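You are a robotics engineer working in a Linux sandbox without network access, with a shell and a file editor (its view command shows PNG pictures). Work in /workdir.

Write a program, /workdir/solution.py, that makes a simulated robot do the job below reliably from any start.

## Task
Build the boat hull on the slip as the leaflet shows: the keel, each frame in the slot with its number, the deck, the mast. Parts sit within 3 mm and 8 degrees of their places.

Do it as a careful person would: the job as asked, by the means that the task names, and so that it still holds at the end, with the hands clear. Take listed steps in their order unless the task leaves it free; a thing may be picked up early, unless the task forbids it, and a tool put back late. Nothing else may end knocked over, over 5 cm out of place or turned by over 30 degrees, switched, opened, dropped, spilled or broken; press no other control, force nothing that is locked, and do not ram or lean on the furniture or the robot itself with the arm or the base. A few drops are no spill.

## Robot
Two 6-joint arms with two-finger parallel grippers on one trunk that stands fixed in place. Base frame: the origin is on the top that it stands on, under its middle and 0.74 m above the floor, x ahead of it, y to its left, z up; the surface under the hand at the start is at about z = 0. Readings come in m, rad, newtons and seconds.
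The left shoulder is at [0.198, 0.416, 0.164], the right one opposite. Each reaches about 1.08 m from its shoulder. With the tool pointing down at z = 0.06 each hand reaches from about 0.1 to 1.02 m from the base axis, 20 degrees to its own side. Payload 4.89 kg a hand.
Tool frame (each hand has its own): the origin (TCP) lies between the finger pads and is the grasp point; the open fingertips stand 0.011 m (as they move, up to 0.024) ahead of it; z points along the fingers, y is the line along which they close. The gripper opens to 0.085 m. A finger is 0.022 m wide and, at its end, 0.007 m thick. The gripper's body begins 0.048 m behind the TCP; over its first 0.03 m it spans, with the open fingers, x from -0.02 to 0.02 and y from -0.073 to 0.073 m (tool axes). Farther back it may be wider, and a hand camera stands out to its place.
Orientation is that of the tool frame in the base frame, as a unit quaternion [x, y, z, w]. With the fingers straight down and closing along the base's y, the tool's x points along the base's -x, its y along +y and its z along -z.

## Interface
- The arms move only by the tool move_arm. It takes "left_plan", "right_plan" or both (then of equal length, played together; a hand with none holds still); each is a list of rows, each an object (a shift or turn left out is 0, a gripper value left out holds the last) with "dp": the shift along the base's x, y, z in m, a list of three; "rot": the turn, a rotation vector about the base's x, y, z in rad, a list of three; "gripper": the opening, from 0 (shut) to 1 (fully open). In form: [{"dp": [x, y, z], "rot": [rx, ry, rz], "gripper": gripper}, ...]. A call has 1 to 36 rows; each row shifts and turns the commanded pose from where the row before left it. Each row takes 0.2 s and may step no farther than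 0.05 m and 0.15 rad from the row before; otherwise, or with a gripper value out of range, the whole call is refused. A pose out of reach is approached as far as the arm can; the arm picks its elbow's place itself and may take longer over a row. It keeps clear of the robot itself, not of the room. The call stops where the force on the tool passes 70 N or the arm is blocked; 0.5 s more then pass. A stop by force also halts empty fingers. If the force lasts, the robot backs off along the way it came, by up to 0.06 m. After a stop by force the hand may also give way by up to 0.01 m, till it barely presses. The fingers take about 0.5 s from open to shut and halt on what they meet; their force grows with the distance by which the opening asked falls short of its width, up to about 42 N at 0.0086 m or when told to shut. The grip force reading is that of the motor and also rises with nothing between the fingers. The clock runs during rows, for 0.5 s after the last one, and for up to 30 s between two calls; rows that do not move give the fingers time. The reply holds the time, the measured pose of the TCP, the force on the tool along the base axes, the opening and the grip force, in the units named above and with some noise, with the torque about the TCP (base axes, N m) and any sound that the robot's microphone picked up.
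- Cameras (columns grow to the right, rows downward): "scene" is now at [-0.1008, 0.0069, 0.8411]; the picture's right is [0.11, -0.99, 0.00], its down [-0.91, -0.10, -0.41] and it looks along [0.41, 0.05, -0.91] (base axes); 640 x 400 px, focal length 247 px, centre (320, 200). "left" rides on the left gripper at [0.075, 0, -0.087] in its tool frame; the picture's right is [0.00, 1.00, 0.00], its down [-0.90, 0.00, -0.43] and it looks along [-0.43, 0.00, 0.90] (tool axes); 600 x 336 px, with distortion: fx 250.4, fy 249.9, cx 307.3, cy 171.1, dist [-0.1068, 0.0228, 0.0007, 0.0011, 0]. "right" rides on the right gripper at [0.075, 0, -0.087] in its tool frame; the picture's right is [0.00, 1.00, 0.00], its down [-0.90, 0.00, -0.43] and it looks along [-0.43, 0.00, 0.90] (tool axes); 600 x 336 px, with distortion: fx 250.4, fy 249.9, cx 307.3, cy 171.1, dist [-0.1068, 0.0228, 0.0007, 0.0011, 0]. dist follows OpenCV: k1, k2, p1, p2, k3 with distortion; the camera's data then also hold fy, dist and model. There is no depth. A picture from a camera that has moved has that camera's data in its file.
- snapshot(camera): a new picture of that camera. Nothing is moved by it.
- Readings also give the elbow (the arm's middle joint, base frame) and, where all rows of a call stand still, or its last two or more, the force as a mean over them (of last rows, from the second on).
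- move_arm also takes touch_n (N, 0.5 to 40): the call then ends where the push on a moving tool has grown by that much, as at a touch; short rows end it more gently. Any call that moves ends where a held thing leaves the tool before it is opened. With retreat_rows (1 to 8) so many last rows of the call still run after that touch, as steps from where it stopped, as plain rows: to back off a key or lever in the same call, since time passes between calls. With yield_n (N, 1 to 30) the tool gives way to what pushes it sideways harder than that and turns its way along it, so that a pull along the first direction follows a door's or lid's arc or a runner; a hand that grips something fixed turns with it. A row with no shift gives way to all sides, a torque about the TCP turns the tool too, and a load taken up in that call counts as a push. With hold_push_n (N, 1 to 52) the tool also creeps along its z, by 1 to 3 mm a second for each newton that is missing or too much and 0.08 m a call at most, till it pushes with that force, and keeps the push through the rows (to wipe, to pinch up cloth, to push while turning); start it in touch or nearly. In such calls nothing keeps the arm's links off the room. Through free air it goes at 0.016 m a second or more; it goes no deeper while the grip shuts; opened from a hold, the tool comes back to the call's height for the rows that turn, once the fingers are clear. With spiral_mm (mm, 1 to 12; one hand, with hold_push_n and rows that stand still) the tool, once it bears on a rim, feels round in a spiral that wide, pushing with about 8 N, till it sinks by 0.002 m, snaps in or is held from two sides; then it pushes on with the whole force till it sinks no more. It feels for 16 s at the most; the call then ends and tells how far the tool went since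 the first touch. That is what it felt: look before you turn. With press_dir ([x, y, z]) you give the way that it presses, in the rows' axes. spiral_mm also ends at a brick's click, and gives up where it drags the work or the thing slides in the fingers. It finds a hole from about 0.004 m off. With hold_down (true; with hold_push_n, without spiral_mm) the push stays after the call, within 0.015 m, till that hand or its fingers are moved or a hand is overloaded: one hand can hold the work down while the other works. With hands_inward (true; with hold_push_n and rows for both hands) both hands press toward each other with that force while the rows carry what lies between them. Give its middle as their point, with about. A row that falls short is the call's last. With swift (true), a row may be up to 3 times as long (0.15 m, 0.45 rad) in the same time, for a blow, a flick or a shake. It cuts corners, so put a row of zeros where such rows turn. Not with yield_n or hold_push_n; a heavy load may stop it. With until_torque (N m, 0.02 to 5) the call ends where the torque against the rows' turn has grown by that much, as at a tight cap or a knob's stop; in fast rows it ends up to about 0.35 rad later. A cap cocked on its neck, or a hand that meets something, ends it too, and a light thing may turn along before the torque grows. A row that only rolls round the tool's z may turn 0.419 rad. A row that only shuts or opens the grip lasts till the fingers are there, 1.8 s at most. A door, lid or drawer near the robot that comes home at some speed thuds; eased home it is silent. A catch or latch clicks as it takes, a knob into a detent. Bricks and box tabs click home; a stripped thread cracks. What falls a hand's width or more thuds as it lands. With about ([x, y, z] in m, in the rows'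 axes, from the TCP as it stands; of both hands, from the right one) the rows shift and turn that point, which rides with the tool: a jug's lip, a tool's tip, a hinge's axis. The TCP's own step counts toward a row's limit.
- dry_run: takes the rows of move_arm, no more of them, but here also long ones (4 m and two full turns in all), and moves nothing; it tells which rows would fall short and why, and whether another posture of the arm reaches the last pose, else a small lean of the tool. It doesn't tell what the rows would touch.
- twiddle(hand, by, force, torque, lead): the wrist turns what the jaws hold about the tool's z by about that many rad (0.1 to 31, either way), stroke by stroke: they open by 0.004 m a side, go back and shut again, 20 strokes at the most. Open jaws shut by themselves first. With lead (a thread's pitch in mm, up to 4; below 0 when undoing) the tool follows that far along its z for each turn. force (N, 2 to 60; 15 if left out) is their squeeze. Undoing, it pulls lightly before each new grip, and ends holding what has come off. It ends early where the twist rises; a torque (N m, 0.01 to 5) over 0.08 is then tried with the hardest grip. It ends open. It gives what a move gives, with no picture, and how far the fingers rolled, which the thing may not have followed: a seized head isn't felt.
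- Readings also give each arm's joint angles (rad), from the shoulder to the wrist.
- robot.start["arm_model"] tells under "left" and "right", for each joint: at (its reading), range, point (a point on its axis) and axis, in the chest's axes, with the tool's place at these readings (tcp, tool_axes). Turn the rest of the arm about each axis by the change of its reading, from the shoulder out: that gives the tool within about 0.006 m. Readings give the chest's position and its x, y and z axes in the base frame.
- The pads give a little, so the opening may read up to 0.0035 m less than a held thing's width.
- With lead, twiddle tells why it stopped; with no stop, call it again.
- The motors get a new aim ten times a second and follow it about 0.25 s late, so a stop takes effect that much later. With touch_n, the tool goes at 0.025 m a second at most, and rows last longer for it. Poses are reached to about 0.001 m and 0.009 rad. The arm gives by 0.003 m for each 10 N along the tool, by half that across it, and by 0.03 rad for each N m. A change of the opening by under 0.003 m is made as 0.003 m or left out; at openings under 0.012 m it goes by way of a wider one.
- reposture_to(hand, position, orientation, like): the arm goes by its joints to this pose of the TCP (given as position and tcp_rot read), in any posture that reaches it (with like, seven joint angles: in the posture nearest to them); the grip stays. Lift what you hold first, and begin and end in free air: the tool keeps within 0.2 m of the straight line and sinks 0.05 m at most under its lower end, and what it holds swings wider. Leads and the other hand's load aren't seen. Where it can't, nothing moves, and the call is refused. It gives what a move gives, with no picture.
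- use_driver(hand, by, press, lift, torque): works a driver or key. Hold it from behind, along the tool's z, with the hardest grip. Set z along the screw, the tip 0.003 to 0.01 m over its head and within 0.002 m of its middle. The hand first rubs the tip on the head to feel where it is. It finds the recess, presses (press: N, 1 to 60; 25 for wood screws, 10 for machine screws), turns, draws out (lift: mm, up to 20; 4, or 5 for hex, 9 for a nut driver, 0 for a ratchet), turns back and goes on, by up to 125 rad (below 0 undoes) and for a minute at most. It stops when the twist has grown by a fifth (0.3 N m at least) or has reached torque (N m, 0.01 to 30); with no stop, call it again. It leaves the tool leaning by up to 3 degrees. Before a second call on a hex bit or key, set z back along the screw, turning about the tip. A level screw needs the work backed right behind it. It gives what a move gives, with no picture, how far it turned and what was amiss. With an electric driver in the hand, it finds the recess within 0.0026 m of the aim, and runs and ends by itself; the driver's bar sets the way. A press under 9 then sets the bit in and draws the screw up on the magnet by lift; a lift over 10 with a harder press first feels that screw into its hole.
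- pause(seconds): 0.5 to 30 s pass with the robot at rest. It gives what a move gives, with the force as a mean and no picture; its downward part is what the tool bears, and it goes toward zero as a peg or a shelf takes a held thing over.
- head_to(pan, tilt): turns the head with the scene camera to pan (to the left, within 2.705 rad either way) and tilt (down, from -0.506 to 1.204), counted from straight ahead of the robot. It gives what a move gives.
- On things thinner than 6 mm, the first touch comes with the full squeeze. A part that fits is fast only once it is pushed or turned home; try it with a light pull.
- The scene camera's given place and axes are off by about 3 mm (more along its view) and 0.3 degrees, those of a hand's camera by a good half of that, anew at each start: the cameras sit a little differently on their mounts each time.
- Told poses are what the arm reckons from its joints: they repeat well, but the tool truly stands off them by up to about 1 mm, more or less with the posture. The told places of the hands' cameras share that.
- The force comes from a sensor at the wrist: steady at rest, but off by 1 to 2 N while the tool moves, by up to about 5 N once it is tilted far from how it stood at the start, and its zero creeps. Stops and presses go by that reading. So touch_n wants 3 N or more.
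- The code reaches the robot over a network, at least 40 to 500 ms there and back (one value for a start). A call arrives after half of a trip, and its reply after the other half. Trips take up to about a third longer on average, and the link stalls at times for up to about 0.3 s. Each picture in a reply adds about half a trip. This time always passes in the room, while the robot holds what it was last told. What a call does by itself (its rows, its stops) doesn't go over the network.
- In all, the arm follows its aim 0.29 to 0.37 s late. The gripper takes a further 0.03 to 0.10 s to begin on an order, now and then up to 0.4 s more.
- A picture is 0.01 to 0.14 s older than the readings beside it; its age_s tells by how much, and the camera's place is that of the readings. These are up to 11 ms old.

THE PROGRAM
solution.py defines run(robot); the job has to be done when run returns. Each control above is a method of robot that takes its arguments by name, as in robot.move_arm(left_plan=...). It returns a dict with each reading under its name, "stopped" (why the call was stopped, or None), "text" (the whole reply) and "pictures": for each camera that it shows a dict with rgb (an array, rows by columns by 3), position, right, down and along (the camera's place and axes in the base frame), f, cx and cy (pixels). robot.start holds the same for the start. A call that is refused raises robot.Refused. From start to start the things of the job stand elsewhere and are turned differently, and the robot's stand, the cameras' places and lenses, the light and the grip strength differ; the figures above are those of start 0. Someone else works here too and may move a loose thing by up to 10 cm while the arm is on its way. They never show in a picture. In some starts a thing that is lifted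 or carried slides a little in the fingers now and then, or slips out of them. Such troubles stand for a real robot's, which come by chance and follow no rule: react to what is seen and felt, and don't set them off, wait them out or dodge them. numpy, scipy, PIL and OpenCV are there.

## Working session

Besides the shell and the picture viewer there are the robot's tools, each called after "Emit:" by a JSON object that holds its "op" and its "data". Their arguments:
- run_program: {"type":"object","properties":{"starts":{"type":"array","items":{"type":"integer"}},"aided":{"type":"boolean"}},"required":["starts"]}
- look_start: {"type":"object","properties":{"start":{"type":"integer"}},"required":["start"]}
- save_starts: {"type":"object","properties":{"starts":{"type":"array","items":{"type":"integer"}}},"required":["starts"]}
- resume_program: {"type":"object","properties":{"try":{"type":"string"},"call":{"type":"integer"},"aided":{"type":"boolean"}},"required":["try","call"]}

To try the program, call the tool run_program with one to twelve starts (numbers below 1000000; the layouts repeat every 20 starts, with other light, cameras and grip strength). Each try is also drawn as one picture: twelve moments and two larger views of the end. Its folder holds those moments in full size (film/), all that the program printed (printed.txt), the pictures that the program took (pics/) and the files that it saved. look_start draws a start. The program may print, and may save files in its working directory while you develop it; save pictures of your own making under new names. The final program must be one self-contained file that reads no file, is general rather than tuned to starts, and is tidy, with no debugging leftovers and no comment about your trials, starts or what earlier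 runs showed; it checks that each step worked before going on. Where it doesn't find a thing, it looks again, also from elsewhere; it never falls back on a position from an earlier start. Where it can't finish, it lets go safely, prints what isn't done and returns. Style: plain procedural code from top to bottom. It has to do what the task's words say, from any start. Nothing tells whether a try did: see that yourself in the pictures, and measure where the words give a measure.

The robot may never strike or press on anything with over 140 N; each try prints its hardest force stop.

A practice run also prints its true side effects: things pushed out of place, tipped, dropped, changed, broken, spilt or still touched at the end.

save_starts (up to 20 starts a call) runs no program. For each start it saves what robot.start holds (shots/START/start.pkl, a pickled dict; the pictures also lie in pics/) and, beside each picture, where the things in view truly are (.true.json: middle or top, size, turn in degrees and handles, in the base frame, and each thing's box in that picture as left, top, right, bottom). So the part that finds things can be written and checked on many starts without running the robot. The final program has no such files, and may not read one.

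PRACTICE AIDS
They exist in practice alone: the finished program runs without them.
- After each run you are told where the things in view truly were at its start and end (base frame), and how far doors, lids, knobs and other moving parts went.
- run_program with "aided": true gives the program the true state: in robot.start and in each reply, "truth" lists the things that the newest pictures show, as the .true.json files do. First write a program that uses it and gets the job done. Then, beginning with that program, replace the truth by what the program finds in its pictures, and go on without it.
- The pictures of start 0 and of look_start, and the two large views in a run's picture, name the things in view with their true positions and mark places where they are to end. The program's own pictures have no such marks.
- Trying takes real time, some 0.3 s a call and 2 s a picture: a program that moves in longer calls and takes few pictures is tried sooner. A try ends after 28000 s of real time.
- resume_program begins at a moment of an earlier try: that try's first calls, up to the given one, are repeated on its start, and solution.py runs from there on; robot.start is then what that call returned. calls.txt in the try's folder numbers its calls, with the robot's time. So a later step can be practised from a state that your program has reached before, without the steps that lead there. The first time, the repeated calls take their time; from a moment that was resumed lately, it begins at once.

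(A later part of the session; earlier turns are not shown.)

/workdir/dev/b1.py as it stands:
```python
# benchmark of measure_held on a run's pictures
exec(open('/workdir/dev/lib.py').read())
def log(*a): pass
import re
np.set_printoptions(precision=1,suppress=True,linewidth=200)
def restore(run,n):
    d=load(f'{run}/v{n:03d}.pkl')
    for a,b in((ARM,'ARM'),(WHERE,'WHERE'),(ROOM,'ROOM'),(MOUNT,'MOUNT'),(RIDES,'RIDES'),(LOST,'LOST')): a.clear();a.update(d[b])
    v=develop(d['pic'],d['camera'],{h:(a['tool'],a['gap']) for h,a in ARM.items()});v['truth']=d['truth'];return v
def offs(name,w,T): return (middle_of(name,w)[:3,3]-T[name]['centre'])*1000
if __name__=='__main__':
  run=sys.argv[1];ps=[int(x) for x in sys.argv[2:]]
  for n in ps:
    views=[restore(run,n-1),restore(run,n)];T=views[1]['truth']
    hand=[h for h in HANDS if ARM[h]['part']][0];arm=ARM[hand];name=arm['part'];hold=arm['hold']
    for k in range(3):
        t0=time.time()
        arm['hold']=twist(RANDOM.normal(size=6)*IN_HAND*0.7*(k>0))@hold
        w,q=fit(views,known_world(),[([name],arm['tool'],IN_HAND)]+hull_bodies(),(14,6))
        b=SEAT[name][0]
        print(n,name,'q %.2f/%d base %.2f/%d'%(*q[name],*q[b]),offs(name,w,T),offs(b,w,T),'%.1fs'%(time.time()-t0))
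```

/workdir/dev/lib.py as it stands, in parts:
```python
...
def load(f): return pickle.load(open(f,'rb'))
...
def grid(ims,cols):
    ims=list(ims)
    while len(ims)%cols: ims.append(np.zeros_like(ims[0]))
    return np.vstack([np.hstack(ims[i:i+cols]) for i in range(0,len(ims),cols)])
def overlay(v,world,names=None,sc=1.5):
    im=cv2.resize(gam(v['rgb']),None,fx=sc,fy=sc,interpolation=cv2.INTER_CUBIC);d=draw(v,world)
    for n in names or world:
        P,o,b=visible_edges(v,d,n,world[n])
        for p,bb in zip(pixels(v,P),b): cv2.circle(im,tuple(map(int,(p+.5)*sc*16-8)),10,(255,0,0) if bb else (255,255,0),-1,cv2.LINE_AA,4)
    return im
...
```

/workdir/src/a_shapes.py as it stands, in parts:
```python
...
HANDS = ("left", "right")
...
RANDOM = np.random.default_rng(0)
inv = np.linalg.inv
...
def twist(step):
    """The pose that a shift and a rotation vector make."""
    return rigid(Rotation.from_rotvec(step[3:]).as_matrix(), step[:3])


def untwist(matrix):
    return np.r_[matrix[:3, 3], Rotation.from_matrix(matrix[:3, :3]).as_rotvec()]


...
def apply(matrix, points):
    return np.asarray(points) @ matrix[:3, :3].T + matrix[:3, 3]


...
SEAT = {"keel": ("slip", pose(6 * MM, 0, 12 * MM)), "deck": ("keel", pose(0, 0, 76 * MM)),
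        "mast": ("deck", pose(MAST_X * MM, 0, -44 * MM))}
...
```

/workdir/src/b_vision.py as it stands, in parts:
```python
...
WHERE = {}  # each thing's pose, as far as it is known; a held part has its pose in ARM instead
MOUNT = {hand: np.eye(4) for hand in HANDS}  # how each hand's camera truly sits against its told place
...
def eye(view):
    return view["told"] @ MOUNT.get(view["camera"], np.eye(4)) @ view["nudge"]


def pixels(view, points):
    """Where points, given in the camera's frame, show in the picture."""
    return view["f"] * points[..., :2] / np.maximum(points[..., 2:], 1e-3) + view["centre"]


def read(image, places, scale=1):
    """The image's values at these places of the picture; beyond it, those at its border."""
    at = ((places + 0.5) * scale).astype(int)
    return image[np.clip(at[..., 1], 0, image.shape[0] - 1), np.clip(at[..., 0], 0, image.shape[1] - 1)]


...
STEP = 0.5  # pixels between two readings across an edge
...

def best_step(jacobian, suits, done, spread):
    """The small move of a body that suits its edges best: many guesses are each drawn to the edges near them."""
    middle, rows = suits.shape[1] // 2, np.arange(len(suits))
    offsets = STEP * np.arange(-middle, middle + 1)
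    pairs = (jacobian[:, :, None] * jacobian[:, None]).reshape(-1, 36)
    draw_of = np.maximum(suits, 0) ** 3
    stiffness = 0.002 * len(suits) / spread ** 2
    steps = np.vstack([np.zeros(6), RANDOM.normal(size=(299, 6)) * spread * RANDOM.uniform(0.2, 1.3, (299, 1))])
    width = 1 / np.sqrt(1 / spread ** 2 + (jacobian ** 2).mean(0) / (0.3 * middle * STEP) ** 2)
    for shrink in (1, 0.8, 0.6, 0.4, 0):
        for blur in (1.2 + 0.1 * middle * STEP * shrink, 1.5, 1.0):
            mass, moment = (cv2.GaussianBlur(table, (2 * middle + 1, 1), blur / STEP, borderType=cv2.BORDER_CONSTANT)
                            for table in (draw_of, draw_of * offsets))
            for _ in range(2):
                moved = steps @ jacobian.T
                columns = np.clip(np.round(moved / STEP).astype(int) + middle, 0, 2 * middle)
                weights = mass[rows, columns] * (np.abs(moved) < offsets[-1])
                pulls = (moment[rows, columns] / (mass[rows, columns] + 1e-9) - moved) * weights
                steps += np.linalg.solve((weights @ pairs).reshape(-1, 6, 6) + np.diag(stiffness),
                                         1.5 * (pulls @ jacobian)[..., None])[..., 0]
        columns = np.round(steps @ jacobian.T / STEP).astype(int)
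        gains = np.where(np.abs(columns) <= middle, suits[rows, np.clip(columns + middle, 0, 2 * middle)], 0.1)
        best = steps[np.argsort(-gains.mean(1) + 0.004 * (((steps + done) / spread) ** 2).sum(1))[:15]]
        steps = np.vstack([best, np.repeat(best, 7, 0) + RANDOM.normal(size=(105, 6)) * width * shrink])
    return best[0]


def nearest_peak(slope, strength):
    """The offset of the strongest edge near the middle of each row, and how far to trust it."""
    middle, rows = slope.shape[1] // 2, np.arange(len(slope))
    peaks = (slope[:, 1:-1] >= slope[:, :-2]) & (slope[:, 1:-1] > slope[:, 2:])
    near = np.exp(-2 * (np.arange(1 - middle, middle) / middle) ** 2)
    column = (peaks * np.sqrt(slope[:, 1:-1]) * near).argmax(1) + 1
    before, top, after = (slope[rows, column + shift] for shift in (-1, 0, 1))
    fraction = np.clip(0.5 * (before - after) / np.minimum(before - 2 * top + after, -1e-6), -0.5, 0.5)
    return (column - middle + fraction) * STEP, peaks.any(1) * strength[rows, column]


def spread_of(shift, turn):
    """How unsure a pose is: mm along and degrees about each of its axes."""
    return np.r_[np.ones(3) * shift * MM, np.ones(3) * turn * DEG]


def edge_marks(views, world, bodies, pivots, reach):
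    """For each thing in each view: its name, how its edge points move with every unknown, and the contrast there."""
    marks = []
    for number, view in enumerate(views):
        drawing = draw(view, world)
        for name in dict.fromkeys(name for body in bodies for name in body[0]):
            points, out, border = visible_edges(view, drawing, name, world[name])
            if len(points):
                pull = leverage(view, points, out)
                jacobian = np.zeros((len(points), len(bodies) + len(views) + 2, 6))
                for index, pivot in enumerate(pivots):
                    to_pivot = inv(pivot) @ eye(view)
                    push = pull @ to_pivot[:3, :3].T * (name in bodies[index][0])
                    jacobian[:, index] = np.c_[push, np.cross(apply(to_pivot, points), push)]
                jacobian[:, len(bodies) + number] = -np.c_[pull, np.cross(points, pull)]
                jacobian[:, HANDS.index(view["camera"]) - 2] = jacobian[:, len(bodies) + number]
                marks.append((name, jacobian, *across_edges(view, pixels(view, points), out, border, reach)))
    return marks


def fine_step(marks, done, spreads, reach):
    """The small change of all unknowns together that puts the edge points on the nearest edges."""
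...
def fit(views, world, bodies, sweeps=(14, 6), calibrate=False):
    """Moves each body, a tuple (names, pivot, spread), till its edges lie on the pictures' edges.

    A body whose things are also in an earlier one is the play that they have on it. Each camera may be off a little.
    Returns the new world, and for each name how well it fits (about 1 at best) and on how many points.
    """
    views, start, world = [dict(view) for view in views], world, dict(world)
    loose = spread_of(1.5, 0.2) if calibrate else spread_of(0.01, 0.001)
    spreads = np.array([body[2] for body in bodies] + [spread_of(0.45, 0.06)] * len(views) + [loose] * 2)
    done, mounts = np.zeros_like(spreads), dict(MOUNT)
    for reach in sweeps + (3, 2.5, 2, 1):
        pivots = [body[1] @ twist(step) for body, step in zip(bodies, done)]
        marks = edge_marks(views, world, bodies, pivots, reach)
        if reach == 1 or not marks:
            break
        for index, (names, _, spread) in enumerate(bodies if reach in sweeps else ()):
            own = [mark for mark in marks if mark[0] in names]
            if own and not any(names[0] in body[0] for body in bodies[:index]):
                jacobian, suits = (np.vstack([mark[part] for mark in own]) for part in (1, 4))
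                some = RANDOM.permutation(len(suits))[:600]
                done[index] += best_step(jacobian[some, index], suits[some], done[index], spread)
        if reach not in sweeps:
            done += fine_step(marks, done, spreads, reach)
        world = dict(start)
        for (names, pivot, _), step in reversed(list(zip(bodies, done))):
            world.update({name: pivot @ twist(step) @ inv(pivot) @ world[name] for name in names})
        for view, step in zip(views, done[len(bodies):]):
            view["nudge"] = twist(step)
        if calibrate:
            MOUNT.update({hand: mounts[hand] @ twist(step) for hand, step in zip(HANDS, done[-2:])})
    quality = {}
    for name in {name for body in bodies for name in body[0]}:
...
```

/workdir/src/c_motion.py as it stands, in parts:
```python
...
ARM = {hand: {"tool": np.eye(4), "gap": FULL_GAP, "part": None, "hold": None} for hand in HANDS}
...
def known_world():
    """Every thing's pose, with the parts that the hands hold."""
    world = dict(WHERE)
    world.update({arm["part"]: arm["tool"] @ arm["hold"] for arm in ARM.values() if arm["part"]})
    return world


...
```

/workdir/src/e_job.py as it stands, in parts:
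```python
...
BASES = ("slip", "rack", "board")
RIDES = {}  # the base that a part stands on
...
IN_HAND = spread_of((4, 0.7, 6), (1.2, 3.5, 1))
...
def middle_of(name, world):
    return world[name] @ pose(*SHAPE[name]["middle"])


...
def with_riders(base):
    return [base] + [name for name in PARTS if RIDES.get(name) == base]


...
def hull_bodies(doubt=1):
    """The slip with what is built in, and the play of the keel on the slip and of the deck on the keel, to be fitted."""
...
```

```bash
cd /workdir; cat > dev/q1.py <<'E'
__name__='x';exec(open('/workdir/dev/b1.py').read())
run='runs/009_start8';n=95
views=[restore(run,n-1),restore(run,n)];T=views[1]['truth'];arm=ARM['right']
ims=[]
for sp in (1,3):
    w,q=fit(views,known_world(),[(['deck'],arm['tool'],sp*IN_HAND)]+hull_bodies(),(20,14,6));print(q['deck'],offs('deck',w,T),untwist(inv(arm['tool']@arm['hold'])@w['deck'])*[1e3,1e3,1e3,57,57,57])
    ims+=[overlay(views[0],w,sc=2.4)[0:430,400:1200],overlay(views[1],w,sc=1.2)[:430,:790]]
ims=[cv2.resize(i,(800,430)) for i in ims]
cv2.imwrite('/tmp/a.png',grid(ims,2))
E
python3 dev/q1.py
```

```text
(np.float64(0.7714160221313583), 634) [ 0.3  1.4 -1.5] [-0.   0.7 -0.5  0.1  0.   0.1]
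(np.float64(0.7668732450233849), 643) [ 0.4  1.5 -1.4] [ 0.   0.8 -0.4  0.   0.   0.1]
```

View /tmp/a.png

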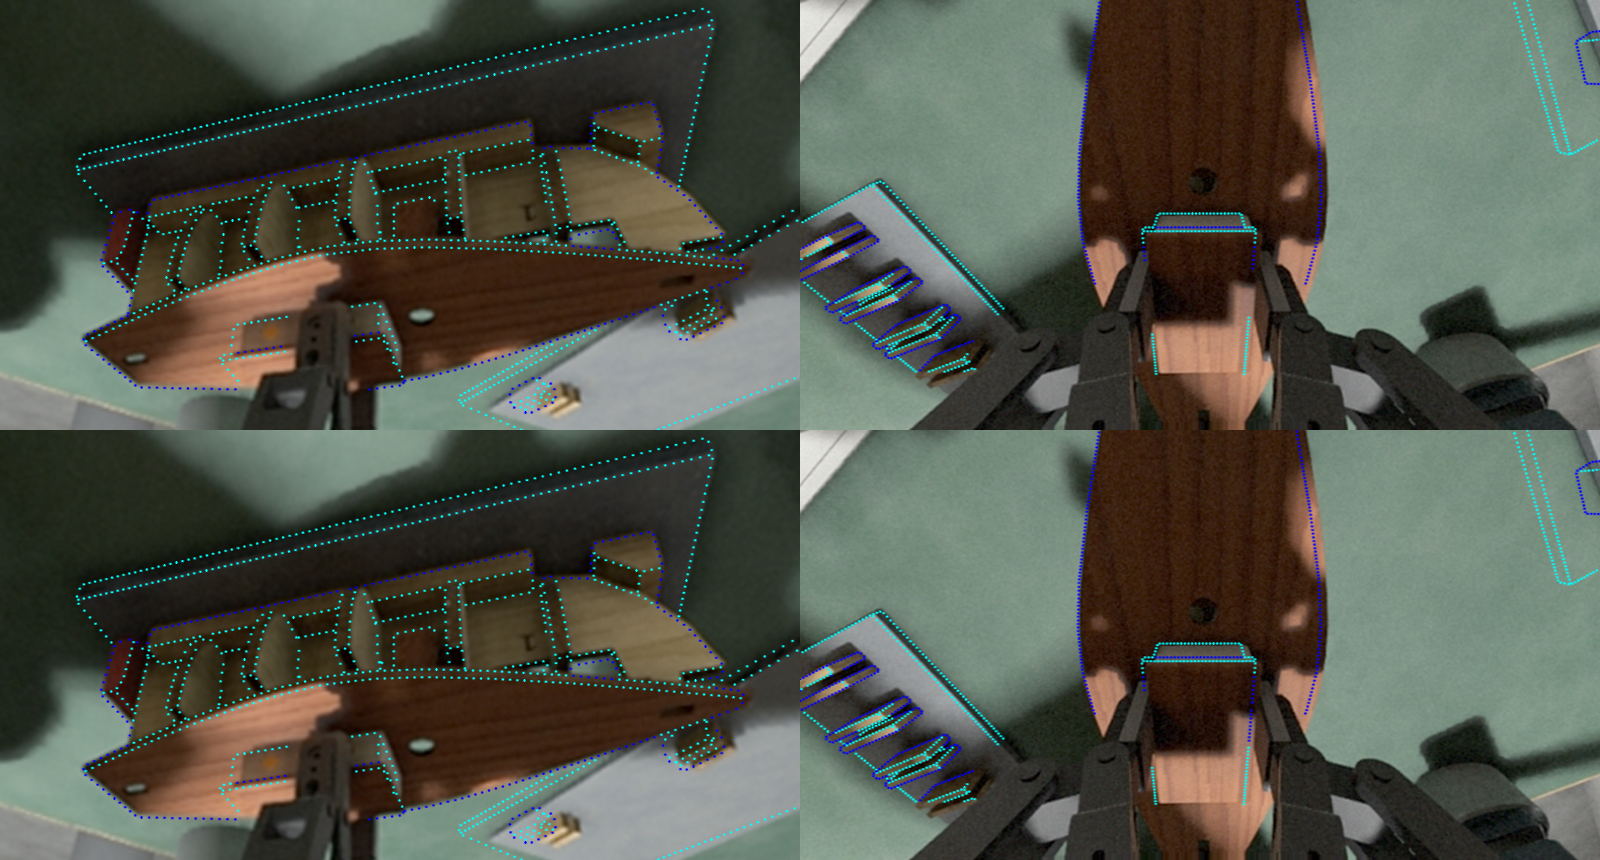

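```bash
cd /workdir; cat > dev/q1.py <<'E'
__name__='x';exec(open('/workdir/dev/b1.py').read())
run='runs/009_start8'
restore(run,92);W0=dict(WHERE);H0=ARM['right']['hold']
restore(run,123);H=ARM['right']['hold'];print('good-H0',untwist(H@inv(H0))*[1e3,1e3,1e3,57,57,57])
ims=[]
for n in (93,95,99):
  views=[restore(run,n-1),restore(run,n)];T=views[1]['truth'];arm=ARM['right'];WHERE.update(W0)
  for hold,sw in ((H,()),(H,(6,)),(H0,(14,6))):
    arm['hold']=hold
    w,q=fit(views,known_world(),[(['deck'],arm['tool'],IN_HAND)]+hull_bodies(),sw);print(n,np.round(q['deck'],2).tolist(),offs('deck',w,T),offs('keel',w,T),untwist(inv(arm['tool'])@w['deck']@inv(H))*[1e3,1e3,1e3,57,57,57])
    if n==95 and sw==(): ims+=[overlay(views[0],w,sc=2.4)[0:430,400:1200],overlay(views[1],w,sc=1.2)[:430,:790]]
ims=[cv2.resize(i,(800,430)) for i in ims]
cv2.imwrite('/tmp/a.png',grid(ims,2))
E
python3 dev/q1.py
```

```text
good-H0 [ 0.3  0.8  0.7  0.1 -1.3 -0.3]
93 [0.77, 634.0] [-0.5 -1.2  1.4] [1.8 1.2 1.1] [ 0.6  0.2 -0.   0.4  0.7  0.2]
93 [0.8, 638.0] [-0.9  0.5 -1.4] [2.5 2.  0.8] [-0.8 -1.1  2.9 -0.1  0.9  0.2]
93 [0.79, 638.0] [-0.9  0.8 -1.6] [2.6 2.4 0.7] [-1.  -1.4  3.1 -0.2  0.9  0.3]
95 [0.78, 621.0] [ 0.3 -0.6  1.6] [1.9 1.2 1. ] [ 0.5 -0.   0.   0.5  0.6  0.2]
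95 [0.77, 651.0] [ 3.5 -3.1 -1.8] [3.3 1.6 0.9] [4.5 0.1 3.3 1.1 0.2 0.7]
95 [0.78, 630.0] [ 0.2  1.3 -1.3] [2.3 1.8 0.9] [-0.9 -1.7  3.1 -0.   0.8  0.2]
99 [0.81, 617.0] [ 0.4 -1.1  1.1] [1.6 1.2 1.2] [0.4 0.2 0.6 0.4 0.7 0.2]
99 [0.78, 642.0] [ 3.4 -3.5 -2.1] [3.3 1.6 1. ] [4.5 0.3 3.5 1.  0.  0.6]
99 [0.78, 641.0] [ 3.5 -3.4 -2. ] [3.4 1.7 1. ] [4.5 0.1 3.5 1.  0.  0.6]
```

View /tmp/a.png

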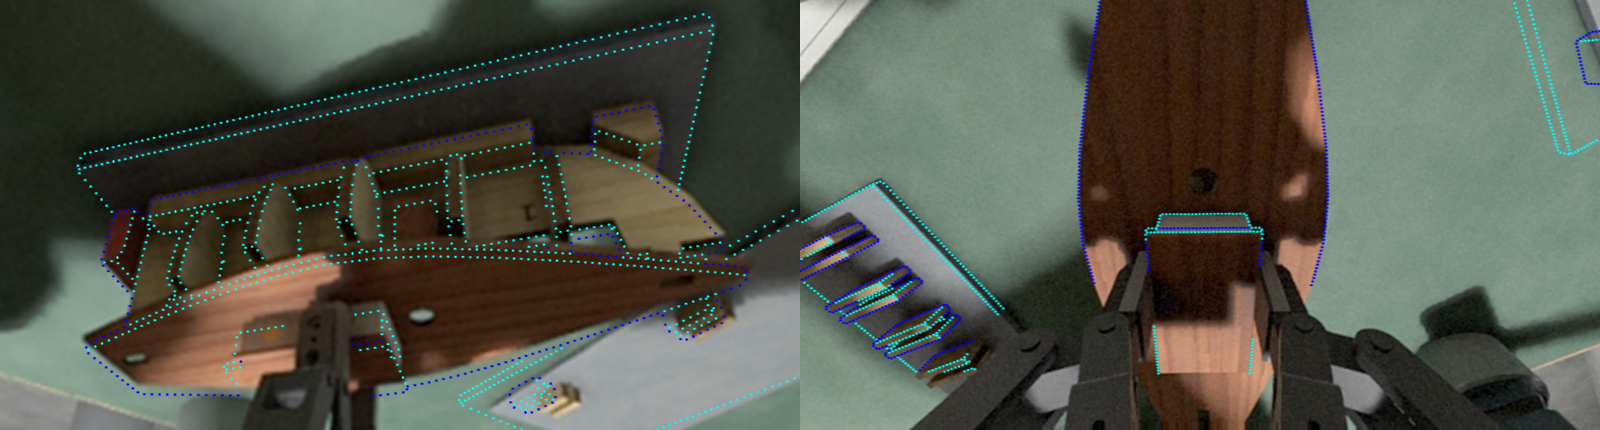

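```bash
cd /workdir; cat > dev/q2.py <<'E'
__name__='x';exec(open('/workdir/dev/b1.py').read())
run=sys.argv[1];rows=[]
for n in range(1,int(sys.argv[2])):
    v=restore(run,n);T=v['truth']
    if 'slip' not in WHERE: 
        W=load(f'{run}/v015.pkl')['WHERE'];WHERE.update(W);RIDES.update(load(f'{run}/v015.pkl')['RIDES'])
    for h in HANDS: MOUNT[h]=np.eye(4)
    for base in BASES:
        names=with_riders(base);w=known_world()
        mid=middle_of(base,w)[:3,3];pc=apply(inv(eye(v)),mid);uv=pixels(v,pc)
        if not(pc[2]>0.1 and pc[2]<0.45 and 60<uv[0]<600 and 20<uv[1]<300): continue
        w,q=fit([v],w,[(names,w[base],spread_of(3,0.3))],(8,))
        if q[base][0]>0.75 and q[base][1]>250:
            rows.append((n,v['camera'],base,offs(base,w,T),v['told'],mid,v['hands'][v['camera']][0]))
pickle.dump(rows,open('/tmp/rows.pkl','wb'))
last=None
for r in rows:
    key=(r[1],r[2],tuple(np.round(r[4][:3,3],2)))
    if key==last: continue
    last=key
    print(r[0],r[1],r[2],r[3],'cam frame',r[4][:3,:3].T@r[3],'at',apply(inv(r[4]),r[5])*100,'along',r[4][:3,2])
E
python3 dev/q2.py runs/009_start8 124 | awk 'length<200' | sort -k2,2 -k3,3 -s | awk '{k=$2$3$(NF-2)$(NF-1)$NF; if(!(k in s)){s[k]=1;print}}' | head -70
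```

```text
1 left board [0.5 0.2 2.4] cam frame [ 0.2  0.6 -2.4] at [-34.6  -3.4  42.3] along [ 0. -0. -1.]
1 left rack [-0.2  0.6  3.2] cam frame [ 0.6 -0.2 -3.2] at [25.1 -1.4 42.3] along [ 0. -0. -1.]
2 left rack [-1.7  0.7  0.9] cam frame [ 0.7 -0.8 -1.8] at [ 15.  -21.4  34.3] along [ 0.6  0.  -0.8]
3 left rack [0.1 0.5 2.7] cam frame [ 0.5  0.5 -2.7] at [ 1.  -5.7 41.4] along [ 0.1  0.  -1. ]
10 left rack [-1.7 -0.4  1.6] cam frame [ 0.2 -0.  -2.3] at [-0.1 -4.  26.7] along [ 0.7  0.2 -0.7]
25 left rack [ 0.7 -0.8  3. ] cam frame [-0.9  0.7 -3. ] at [ 4.7 -1.7 20.8] along [ 0.1  0.4 -0.9]
83 left rack [-0.9  0.8  2.5] cam frame [ 0.5 -0.8 -2.6] at [-5.8 -6.9 41.2] along [ 0.1 -0.  -1. ]
119 left rack [-3.8  0.3  0.5] cam frame [ 0.3 -1.2 -3.6] at [ 30.  -12.1  34.3] along [ 0.9  0.  -0.4]
1 left slip [-0.1  1.   1.2] cam frame [ 1.  -0.1 -1.2] at [-4.3 -4.2 41.4] along [ 0. -0. -1.]
3 left slip [-0.2 -0.1  1.1] cam frame [-0.1 -0.  -1.1] at [-28.3  -8.6  40. ] along [ 0.1  0.  -1. ]
7 left slip [-1.5  2.7  1.2] cam frame [ 1.1 -1.1 -2.9] at [-0.1 -3.8 26.7] along [ 0.6 -0.5 -0.7]
8 left slip [1.5 4.  1.2] cam frame [-0.8 -2.1 -3.8] at [ 0.  -3.7 26.8] along [-0.4 -0.6 -0.7]
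16 left slip [ 1.2  4.6 -0. ] cam frame [ 0.4 -2.1 -4.3] at [-0.6 -8.3 29.5] along [-0.2 -0.9 -0.4]
27 left slip [-0.3 -0.8  3. ] cam frame [-0.2  0.6 -3. ] at [ 8.5 -2.9 23.2] along [ 0.3  0.4 -0.9]
39 left slip [-0.3 -0.4  2.2] cam frame [ 0.   0.5 -2.2] at [ 4.2 -0.2 23.3] along [ 0.3  0.3 -0.9]
63 left slip [-0.4 -0.5  2.9] cam frame [ 0.   0.7 -2.9] at [-4.7 -3.8 21.5] along [ 0.2  0.3 -0.9]
73 left slip [-0.2 -0.5  2.5] cam frame [-0.1  0.6 -2.5] at [-9.1 -4.5 21.1] along [ 0.2  0.4 -0.9]
83 left slip [-0.4 -0.3  0.5] cam frame [-0.4 -0.2 -0.5] at [-35.   -1.2  41.2] along [ 0.1 -0.  -1. ]
13 right board [1.7 0.2 2.7] cam frame [ 1.6  2.5 -1.4] at [ 0.  -3.8 26.8] along [ 0.4 -0.6 -0.7]
86 right board [1.4 3.1 1.7] cam frame [ 2.5  2.5 -1.4] at [20.6 -4.9 41.5] along [ 0.1  0.  -1. ]
72 right rack [-2.4  0.6  3.1] cam frame [1.7 3.5 0.2] at [-21.3  -3.2  42.2] along [-0.4  0.8 -0.4]
93 right rack [-2.8  0.3  2.4] cam frame [ 1.4  3.2 -1.1] at [-25.7   9.2  29.1] along [-0.3  0.3 -0.9]
97 right rack [-2.6  0.8  2.1] cam frame [ 0.9  3.2 -0.8] at [-25.7  10.   26.7] along [-0.4  0.2 -0.9]
103 right rack [-2.8  0.8  2.2] cam frame [ 1.   3.4 -0.8] at [-25.7  10.   26.7] along [-0.3  0.2 -0.9]
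4 right slip [2.6 3.1 2.1] cam frame [ 3.1  2.6 -2.1] at [19.8 -4.  41.5] along [ 0. -0. -1.]
11 right slip [-0.9  2.   3.3] cam frame [ 1.8  3.3 -1.4] at [ 0.  -3.9 26.8] along [ 0.4  0.6 -0.7]
12 right slip [1.  1.7 3.1] cam frame [ 2.   2.5 -1.8] at [-0.2 -3.9 26.7] along [ 0.7 -0.2 -0.7]
24 right slip [2.1 0.9 2.7] cam frame [ 2.   2.2 -2. ] at [ 0.2  1.5 19.8] along [ 0.3 -0.3 -0.9]
26 right slip [-1.7  0.5  2.1] cam frame [1.2 2.4 0.2] at [ 3.5 -5.6 34.7] along [-0.4  0.8 -0.4]
85 right slip [-0.6  3.2  3.4] cam frame [ 3.2  2.5 -2.4] at [ 36.  -17.3  36.5] along [ 0.6  0.2 -0.8]
```

```bash
cd /workdir; python3 - <<'E'
p='src/b_vision.py';s=open(p).read()
a=s.index('def best_step(');b=s.index('def nearest_peak(')
s=s[:a]+'''def coarse_step(marks, bodies, done, spreads):
    """The change of all unknowns that suits the edges best: many guesses are each drawn to the edges near them."""
    jacobian, suits = (np.vstack([mark[part] for mark in marks]) for part in (1, 4))
    owner = np.concatenate([np.full(len(mark[4]), [mark[0] in body[0] for body in bodies].index(True)) for mark in marks])
    some = np.concatenate([RANDOM.permutation(np.nonzero(owner == index)[0])[:450] for index in set(owner)])
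    jacobian, suits, spread = jacobian[some].reshape(len(some), -1), suits[some], spreads.ravel()
    middle, rows = suits.shape[1] // 2, np.arange(len(some))
    offsets, lure = STEP * np.arange(-middle, middle + 1), np.maximum(suits, 0) ** 3
    stiffness = 0.5 / spread ** 2
    width = 1 / np.sqrt(1 / spread ** 2 + (jacobian ** 2).sum(0) / (jacobian != 0).sum(0).clip(1) / (0.5 * offsets[-1]) ** 2)
    steps = RANDOM.normal(size=(240, len(spread))) * spread * np.linspace(0, 1.2, 240)[:, None]
    for shrink in (1, 1, 0.8, 0.6, 0.4, 0):
        for blur in (1.2 + 0.12 * offsets[-1] * shrink, 1.5, 1.0):
            mass, moment = (cv2.GaussianBlur(table, (2 * middle + 1, 1), blur / STEP, borderType=cv2.BORDER_CONSTANT)
                            for table in (lure, lure * offsets))
            pull = np.pad(moment - mass * offsets, ((0, 0), (1, 1)))
            give = inv(jacobian.T @ (0.5 * mass.max(1)[:, None] * jacobian) + np.diag(stiffness))
            for _ in range(3):
                columns = np.clip(np.round(steps @ jacobian.T / STEP).astype(int) + middle + 1, 0, 2 * middle + 2)
                steps += (pull[rows, columns] @ jacobian - 0.2 * stiffness * (steps + done.ravel())) @ give
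        columns = np.clip(np.round(steps @ jacobian.T / STEP).astype(int) + middle + 1, 0, 2 * middle + 2)
        gains = np.pad(suits, ((0, 0), (1, 1)), constant_values=0.1)[rows, columns].sum(1)
        best = steps[np.argsort(0.8 * (((steps + done.ravel()) / spread) ** 2).sum(1) - gains)[:12]]
        stirred = np.repeat(RANDOM.uniform(size=(84, len(spreads))) < 0.5, 6, 1)
        steps = np.vstack([best, np.repeat(best, 7, 0) + stirred * RANDOM.normal(size=stirred.shape) * width * shrink])
    return best[0].reshape(done.shape)


'''+s[b:]
a=s.index('        for index, (names, _, spread) in enumerate(bodies if reach in sweeps');b=s.index('        world = dict(start)')
s=s[:a]+'''        done += coarse_step(marks, bodies, done, spreads) if reach in sweeps else fine_step(marks, done, spreads, reach)
'''+s[b:]
s=s.replace('[spread_of(0.45, 0.06)] * len(views)','[NUDGE] * len(views)')
s=s.replace('''def edge_marks(''','''NUDGE = spread_of(1, 0.15)  # how far a camera may be from its told place, in any one posture of the arm


def edge_marks(''')
open(p,'w').write(s)
E
cat > dev/b2.py <<'E'
__name__='x';exec(open('/workdir/dev/b1.py').read())
run='runs/009_start8'
for n,n0 in ((93,92),(95,92),(99,92),(108,92),(116,92),(121,92),(18,17),(28,27),(34,33),(40,39),(48,47),(74,73),(78,77),(170,169),(174,173)):
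    restore(run,n0);W0=dict(WHERE);hand=[h for h in HANDS if ARM[h]['part']][0];H0=ARM[hand]['hold']
    views=[restore(run,n-1),restore(run,n)];T=views[1]['truth'];arm=ARM[hand];name=arm['part'];WHERE.update(W0);b=SEAT[name][0];out=''
    for k in range(3):
        t0=time.time()
        arm['hold']=twist(RANDOM.normal(size=6)*IN_HAND*0.8*(k>0))@H0
        w,q=fit(views,known_world(),[([name],arm['tool'],IN_HAND)]+hull_bodies(),(14,6))
        out+=' | %.2f %.2f %s'%(q[name][0],q['slip'][0],offs(name,w,T)-offs(b,w,T))
    print(n,name,out,'%.1fs'%(time.time()-t0))
E
python3 dev/b2.py
```

```text
93 deck  | 0.96 0.67 [-1.6 -1.  -1. ] | 0.96 0.67 [-1.6 -1.  -1.1] | 0.96 0.67 [-1.6 -0.9 -1. ] 0.5s
95 deck  | 0.95 0.67 [-0.2  0.6 -0.4] | 0.95 0.67 [-0.2  0.6 -0.5] | 0.95 0.67 [-0.4  0.4 -0.6] 0.5s
99 deck  | 0.96 0.66 [-0.3 -0.2 -0.5] | 0.95 0.66 [-0.3 -0.  -0.4] | 0.94 0.66 [-0.2 -0.4 -0.6] 0.6s
108 deck  | 0.92 0.68 [-0.3  0.7 -0.8] | 0.92 0.68 [-0.3  0.8 -0.7] | 0.92 0.68 [-0.3  0.7 -0.9] 0.6s
116 deck  | 0.92 0.69 [ 0.   0.4 -0.6] | 0.92 0.69 [ 0.1  0.5 -0.4] | 0.92 0.69 [-0.1  0.4 -0.3] 0.5s
121 deck  | 0.90 0.75 [ 1.5 -2.2  1.2] | 0.90 0.75 [ 1.6 -2.2  1.2] | 0.90 0.75 [ 1.6 -2.2  1.1] 0.5s
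18 keel  | 0.99 0.88 [-0.4 -0.1  0.7] | 0.99 0.88 [-0.4 -0.   0.8] | 1.00 0.88 [-0.4 -0.   0.8] 0.5s
28 frame 1  | 0.95 0.90 [ 0.3 -0.   0.9] | 0.96 0.89 [0.1 0.2 0.7] | 0.95 0.90 [0.2 0.  0.9] 0.5s
34 frame 1  | 0.79 0.90 [-0.4  0.3  0.3] | 0.80 0.90 [-0.4 -0.1  0.4] | 0.80 0.90 [-0.6  0.2  0.3] 0.4s
40 frame 2  | 0.91 0.90 [0.1 1.1 0.3] | 0.90 0.90 [0.4 0.6 0.3] | 0.86 0.90 [0.4 0.5 2.2] 0.5s
48 frame 2  | 0.81 0.88 [ 0.1  1.3 -0.2] | 0.82 0.88 [0.8 1.6 0.4] | 0.83 0.88 [ 0.6  1.6 -0.2] 0.5s
74 frame 5  | 0.96 0.87 [-0.5 -0.3  0.8] | 0.97 0.87 [-0.6 -0.2  0.8] | 0.95 0.87 [-0.4 -0.6  0.8] 0.5s
78 frame 5  | 0.85 0.91 [ 0.2 -0.2  0.1] | 0.83 0.91 [0.9 0.5 0.6] | 0.86 0.91 [ 0.1 -0.1  0.1] 0.5s
170 mast  | 0.95 0.71 [ 1.   1.  -0.2] | 0.94 0.71 [ 1.1  1.1 -0.4] | 0.95 0.70 [0.9 1.  0.1] 0.4s
174 mast  | 0.79 0.80 [1.2 0.4 0.6] | 0.74 0.80 [ 1.1  0.4 -3.2] | 0.79 0.80 [1.1 0.4 0.8] 0.4s
```

```bash
cd /workdir; python3 - <<'E'
import json,glob
for s in range(20):
    T={}
    for f in glob.glob(f'shots/{s}/pics/*.true.json'):
        for t in json.load(open(f))['things']: T[t['name']]=t
    print(s,[ (T[n]['centre'][2]) for n in ('building slip','frame rack board','keel and deck board','boat keel') if n in T], end=' ; ')
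print(sorted(T))
E
```

```text
0 [0.025, 0.017, 0.051] ; 1 [0.025, 0.017, 0.051] ; 2 [0.025, 0.051] ; 3 [0.025, 0.016, 0.017, 0.051] ; 4 [0.025, 0.016, 0.017, 0.051] ; 5 [0.025, 0.016, 0.017, 0.051] ; 6 [0.025, 0.016, 0.017, 0.051] ; 7 [0.025, 0.016, 0.017, 0.051] ; 8 [0.025, 0.016, 0.017, 0.051] ; 9 [0.025, 0.016, 0.017, 0.051] ; 10 [0.025, 0.016, 0.017, 0.051] ; 11 [0.025, 0.016, 0.017, 0.051] ; 12 [0.025, 0.016, 0.017, 0.051] ; 13 [0.025, 0.016, 0.017, 0.051] ; 14 [0.025, 0.016, 0.017, 0.051] ; 15 [0.025, 0.051] ; 16 [0.025, 0.016, 0.017, 0.051] ; 17 [0.025, 0.016, 0.017, 0.051] ; 18 [0.025, 0.016, 0.051] ; 19 [0.025, 0.016, 0.017, 0.051] ; ['aft frame', 'boat deck', 'boat keel', 'boat mast', 'bow frame', 'building slip', 'fore frame', 'frame rack board', 'keel and deck board', 'leaflet', 'midship frame', 'oak bowl blank', 'pear bowl blank', 'stern frame']
```

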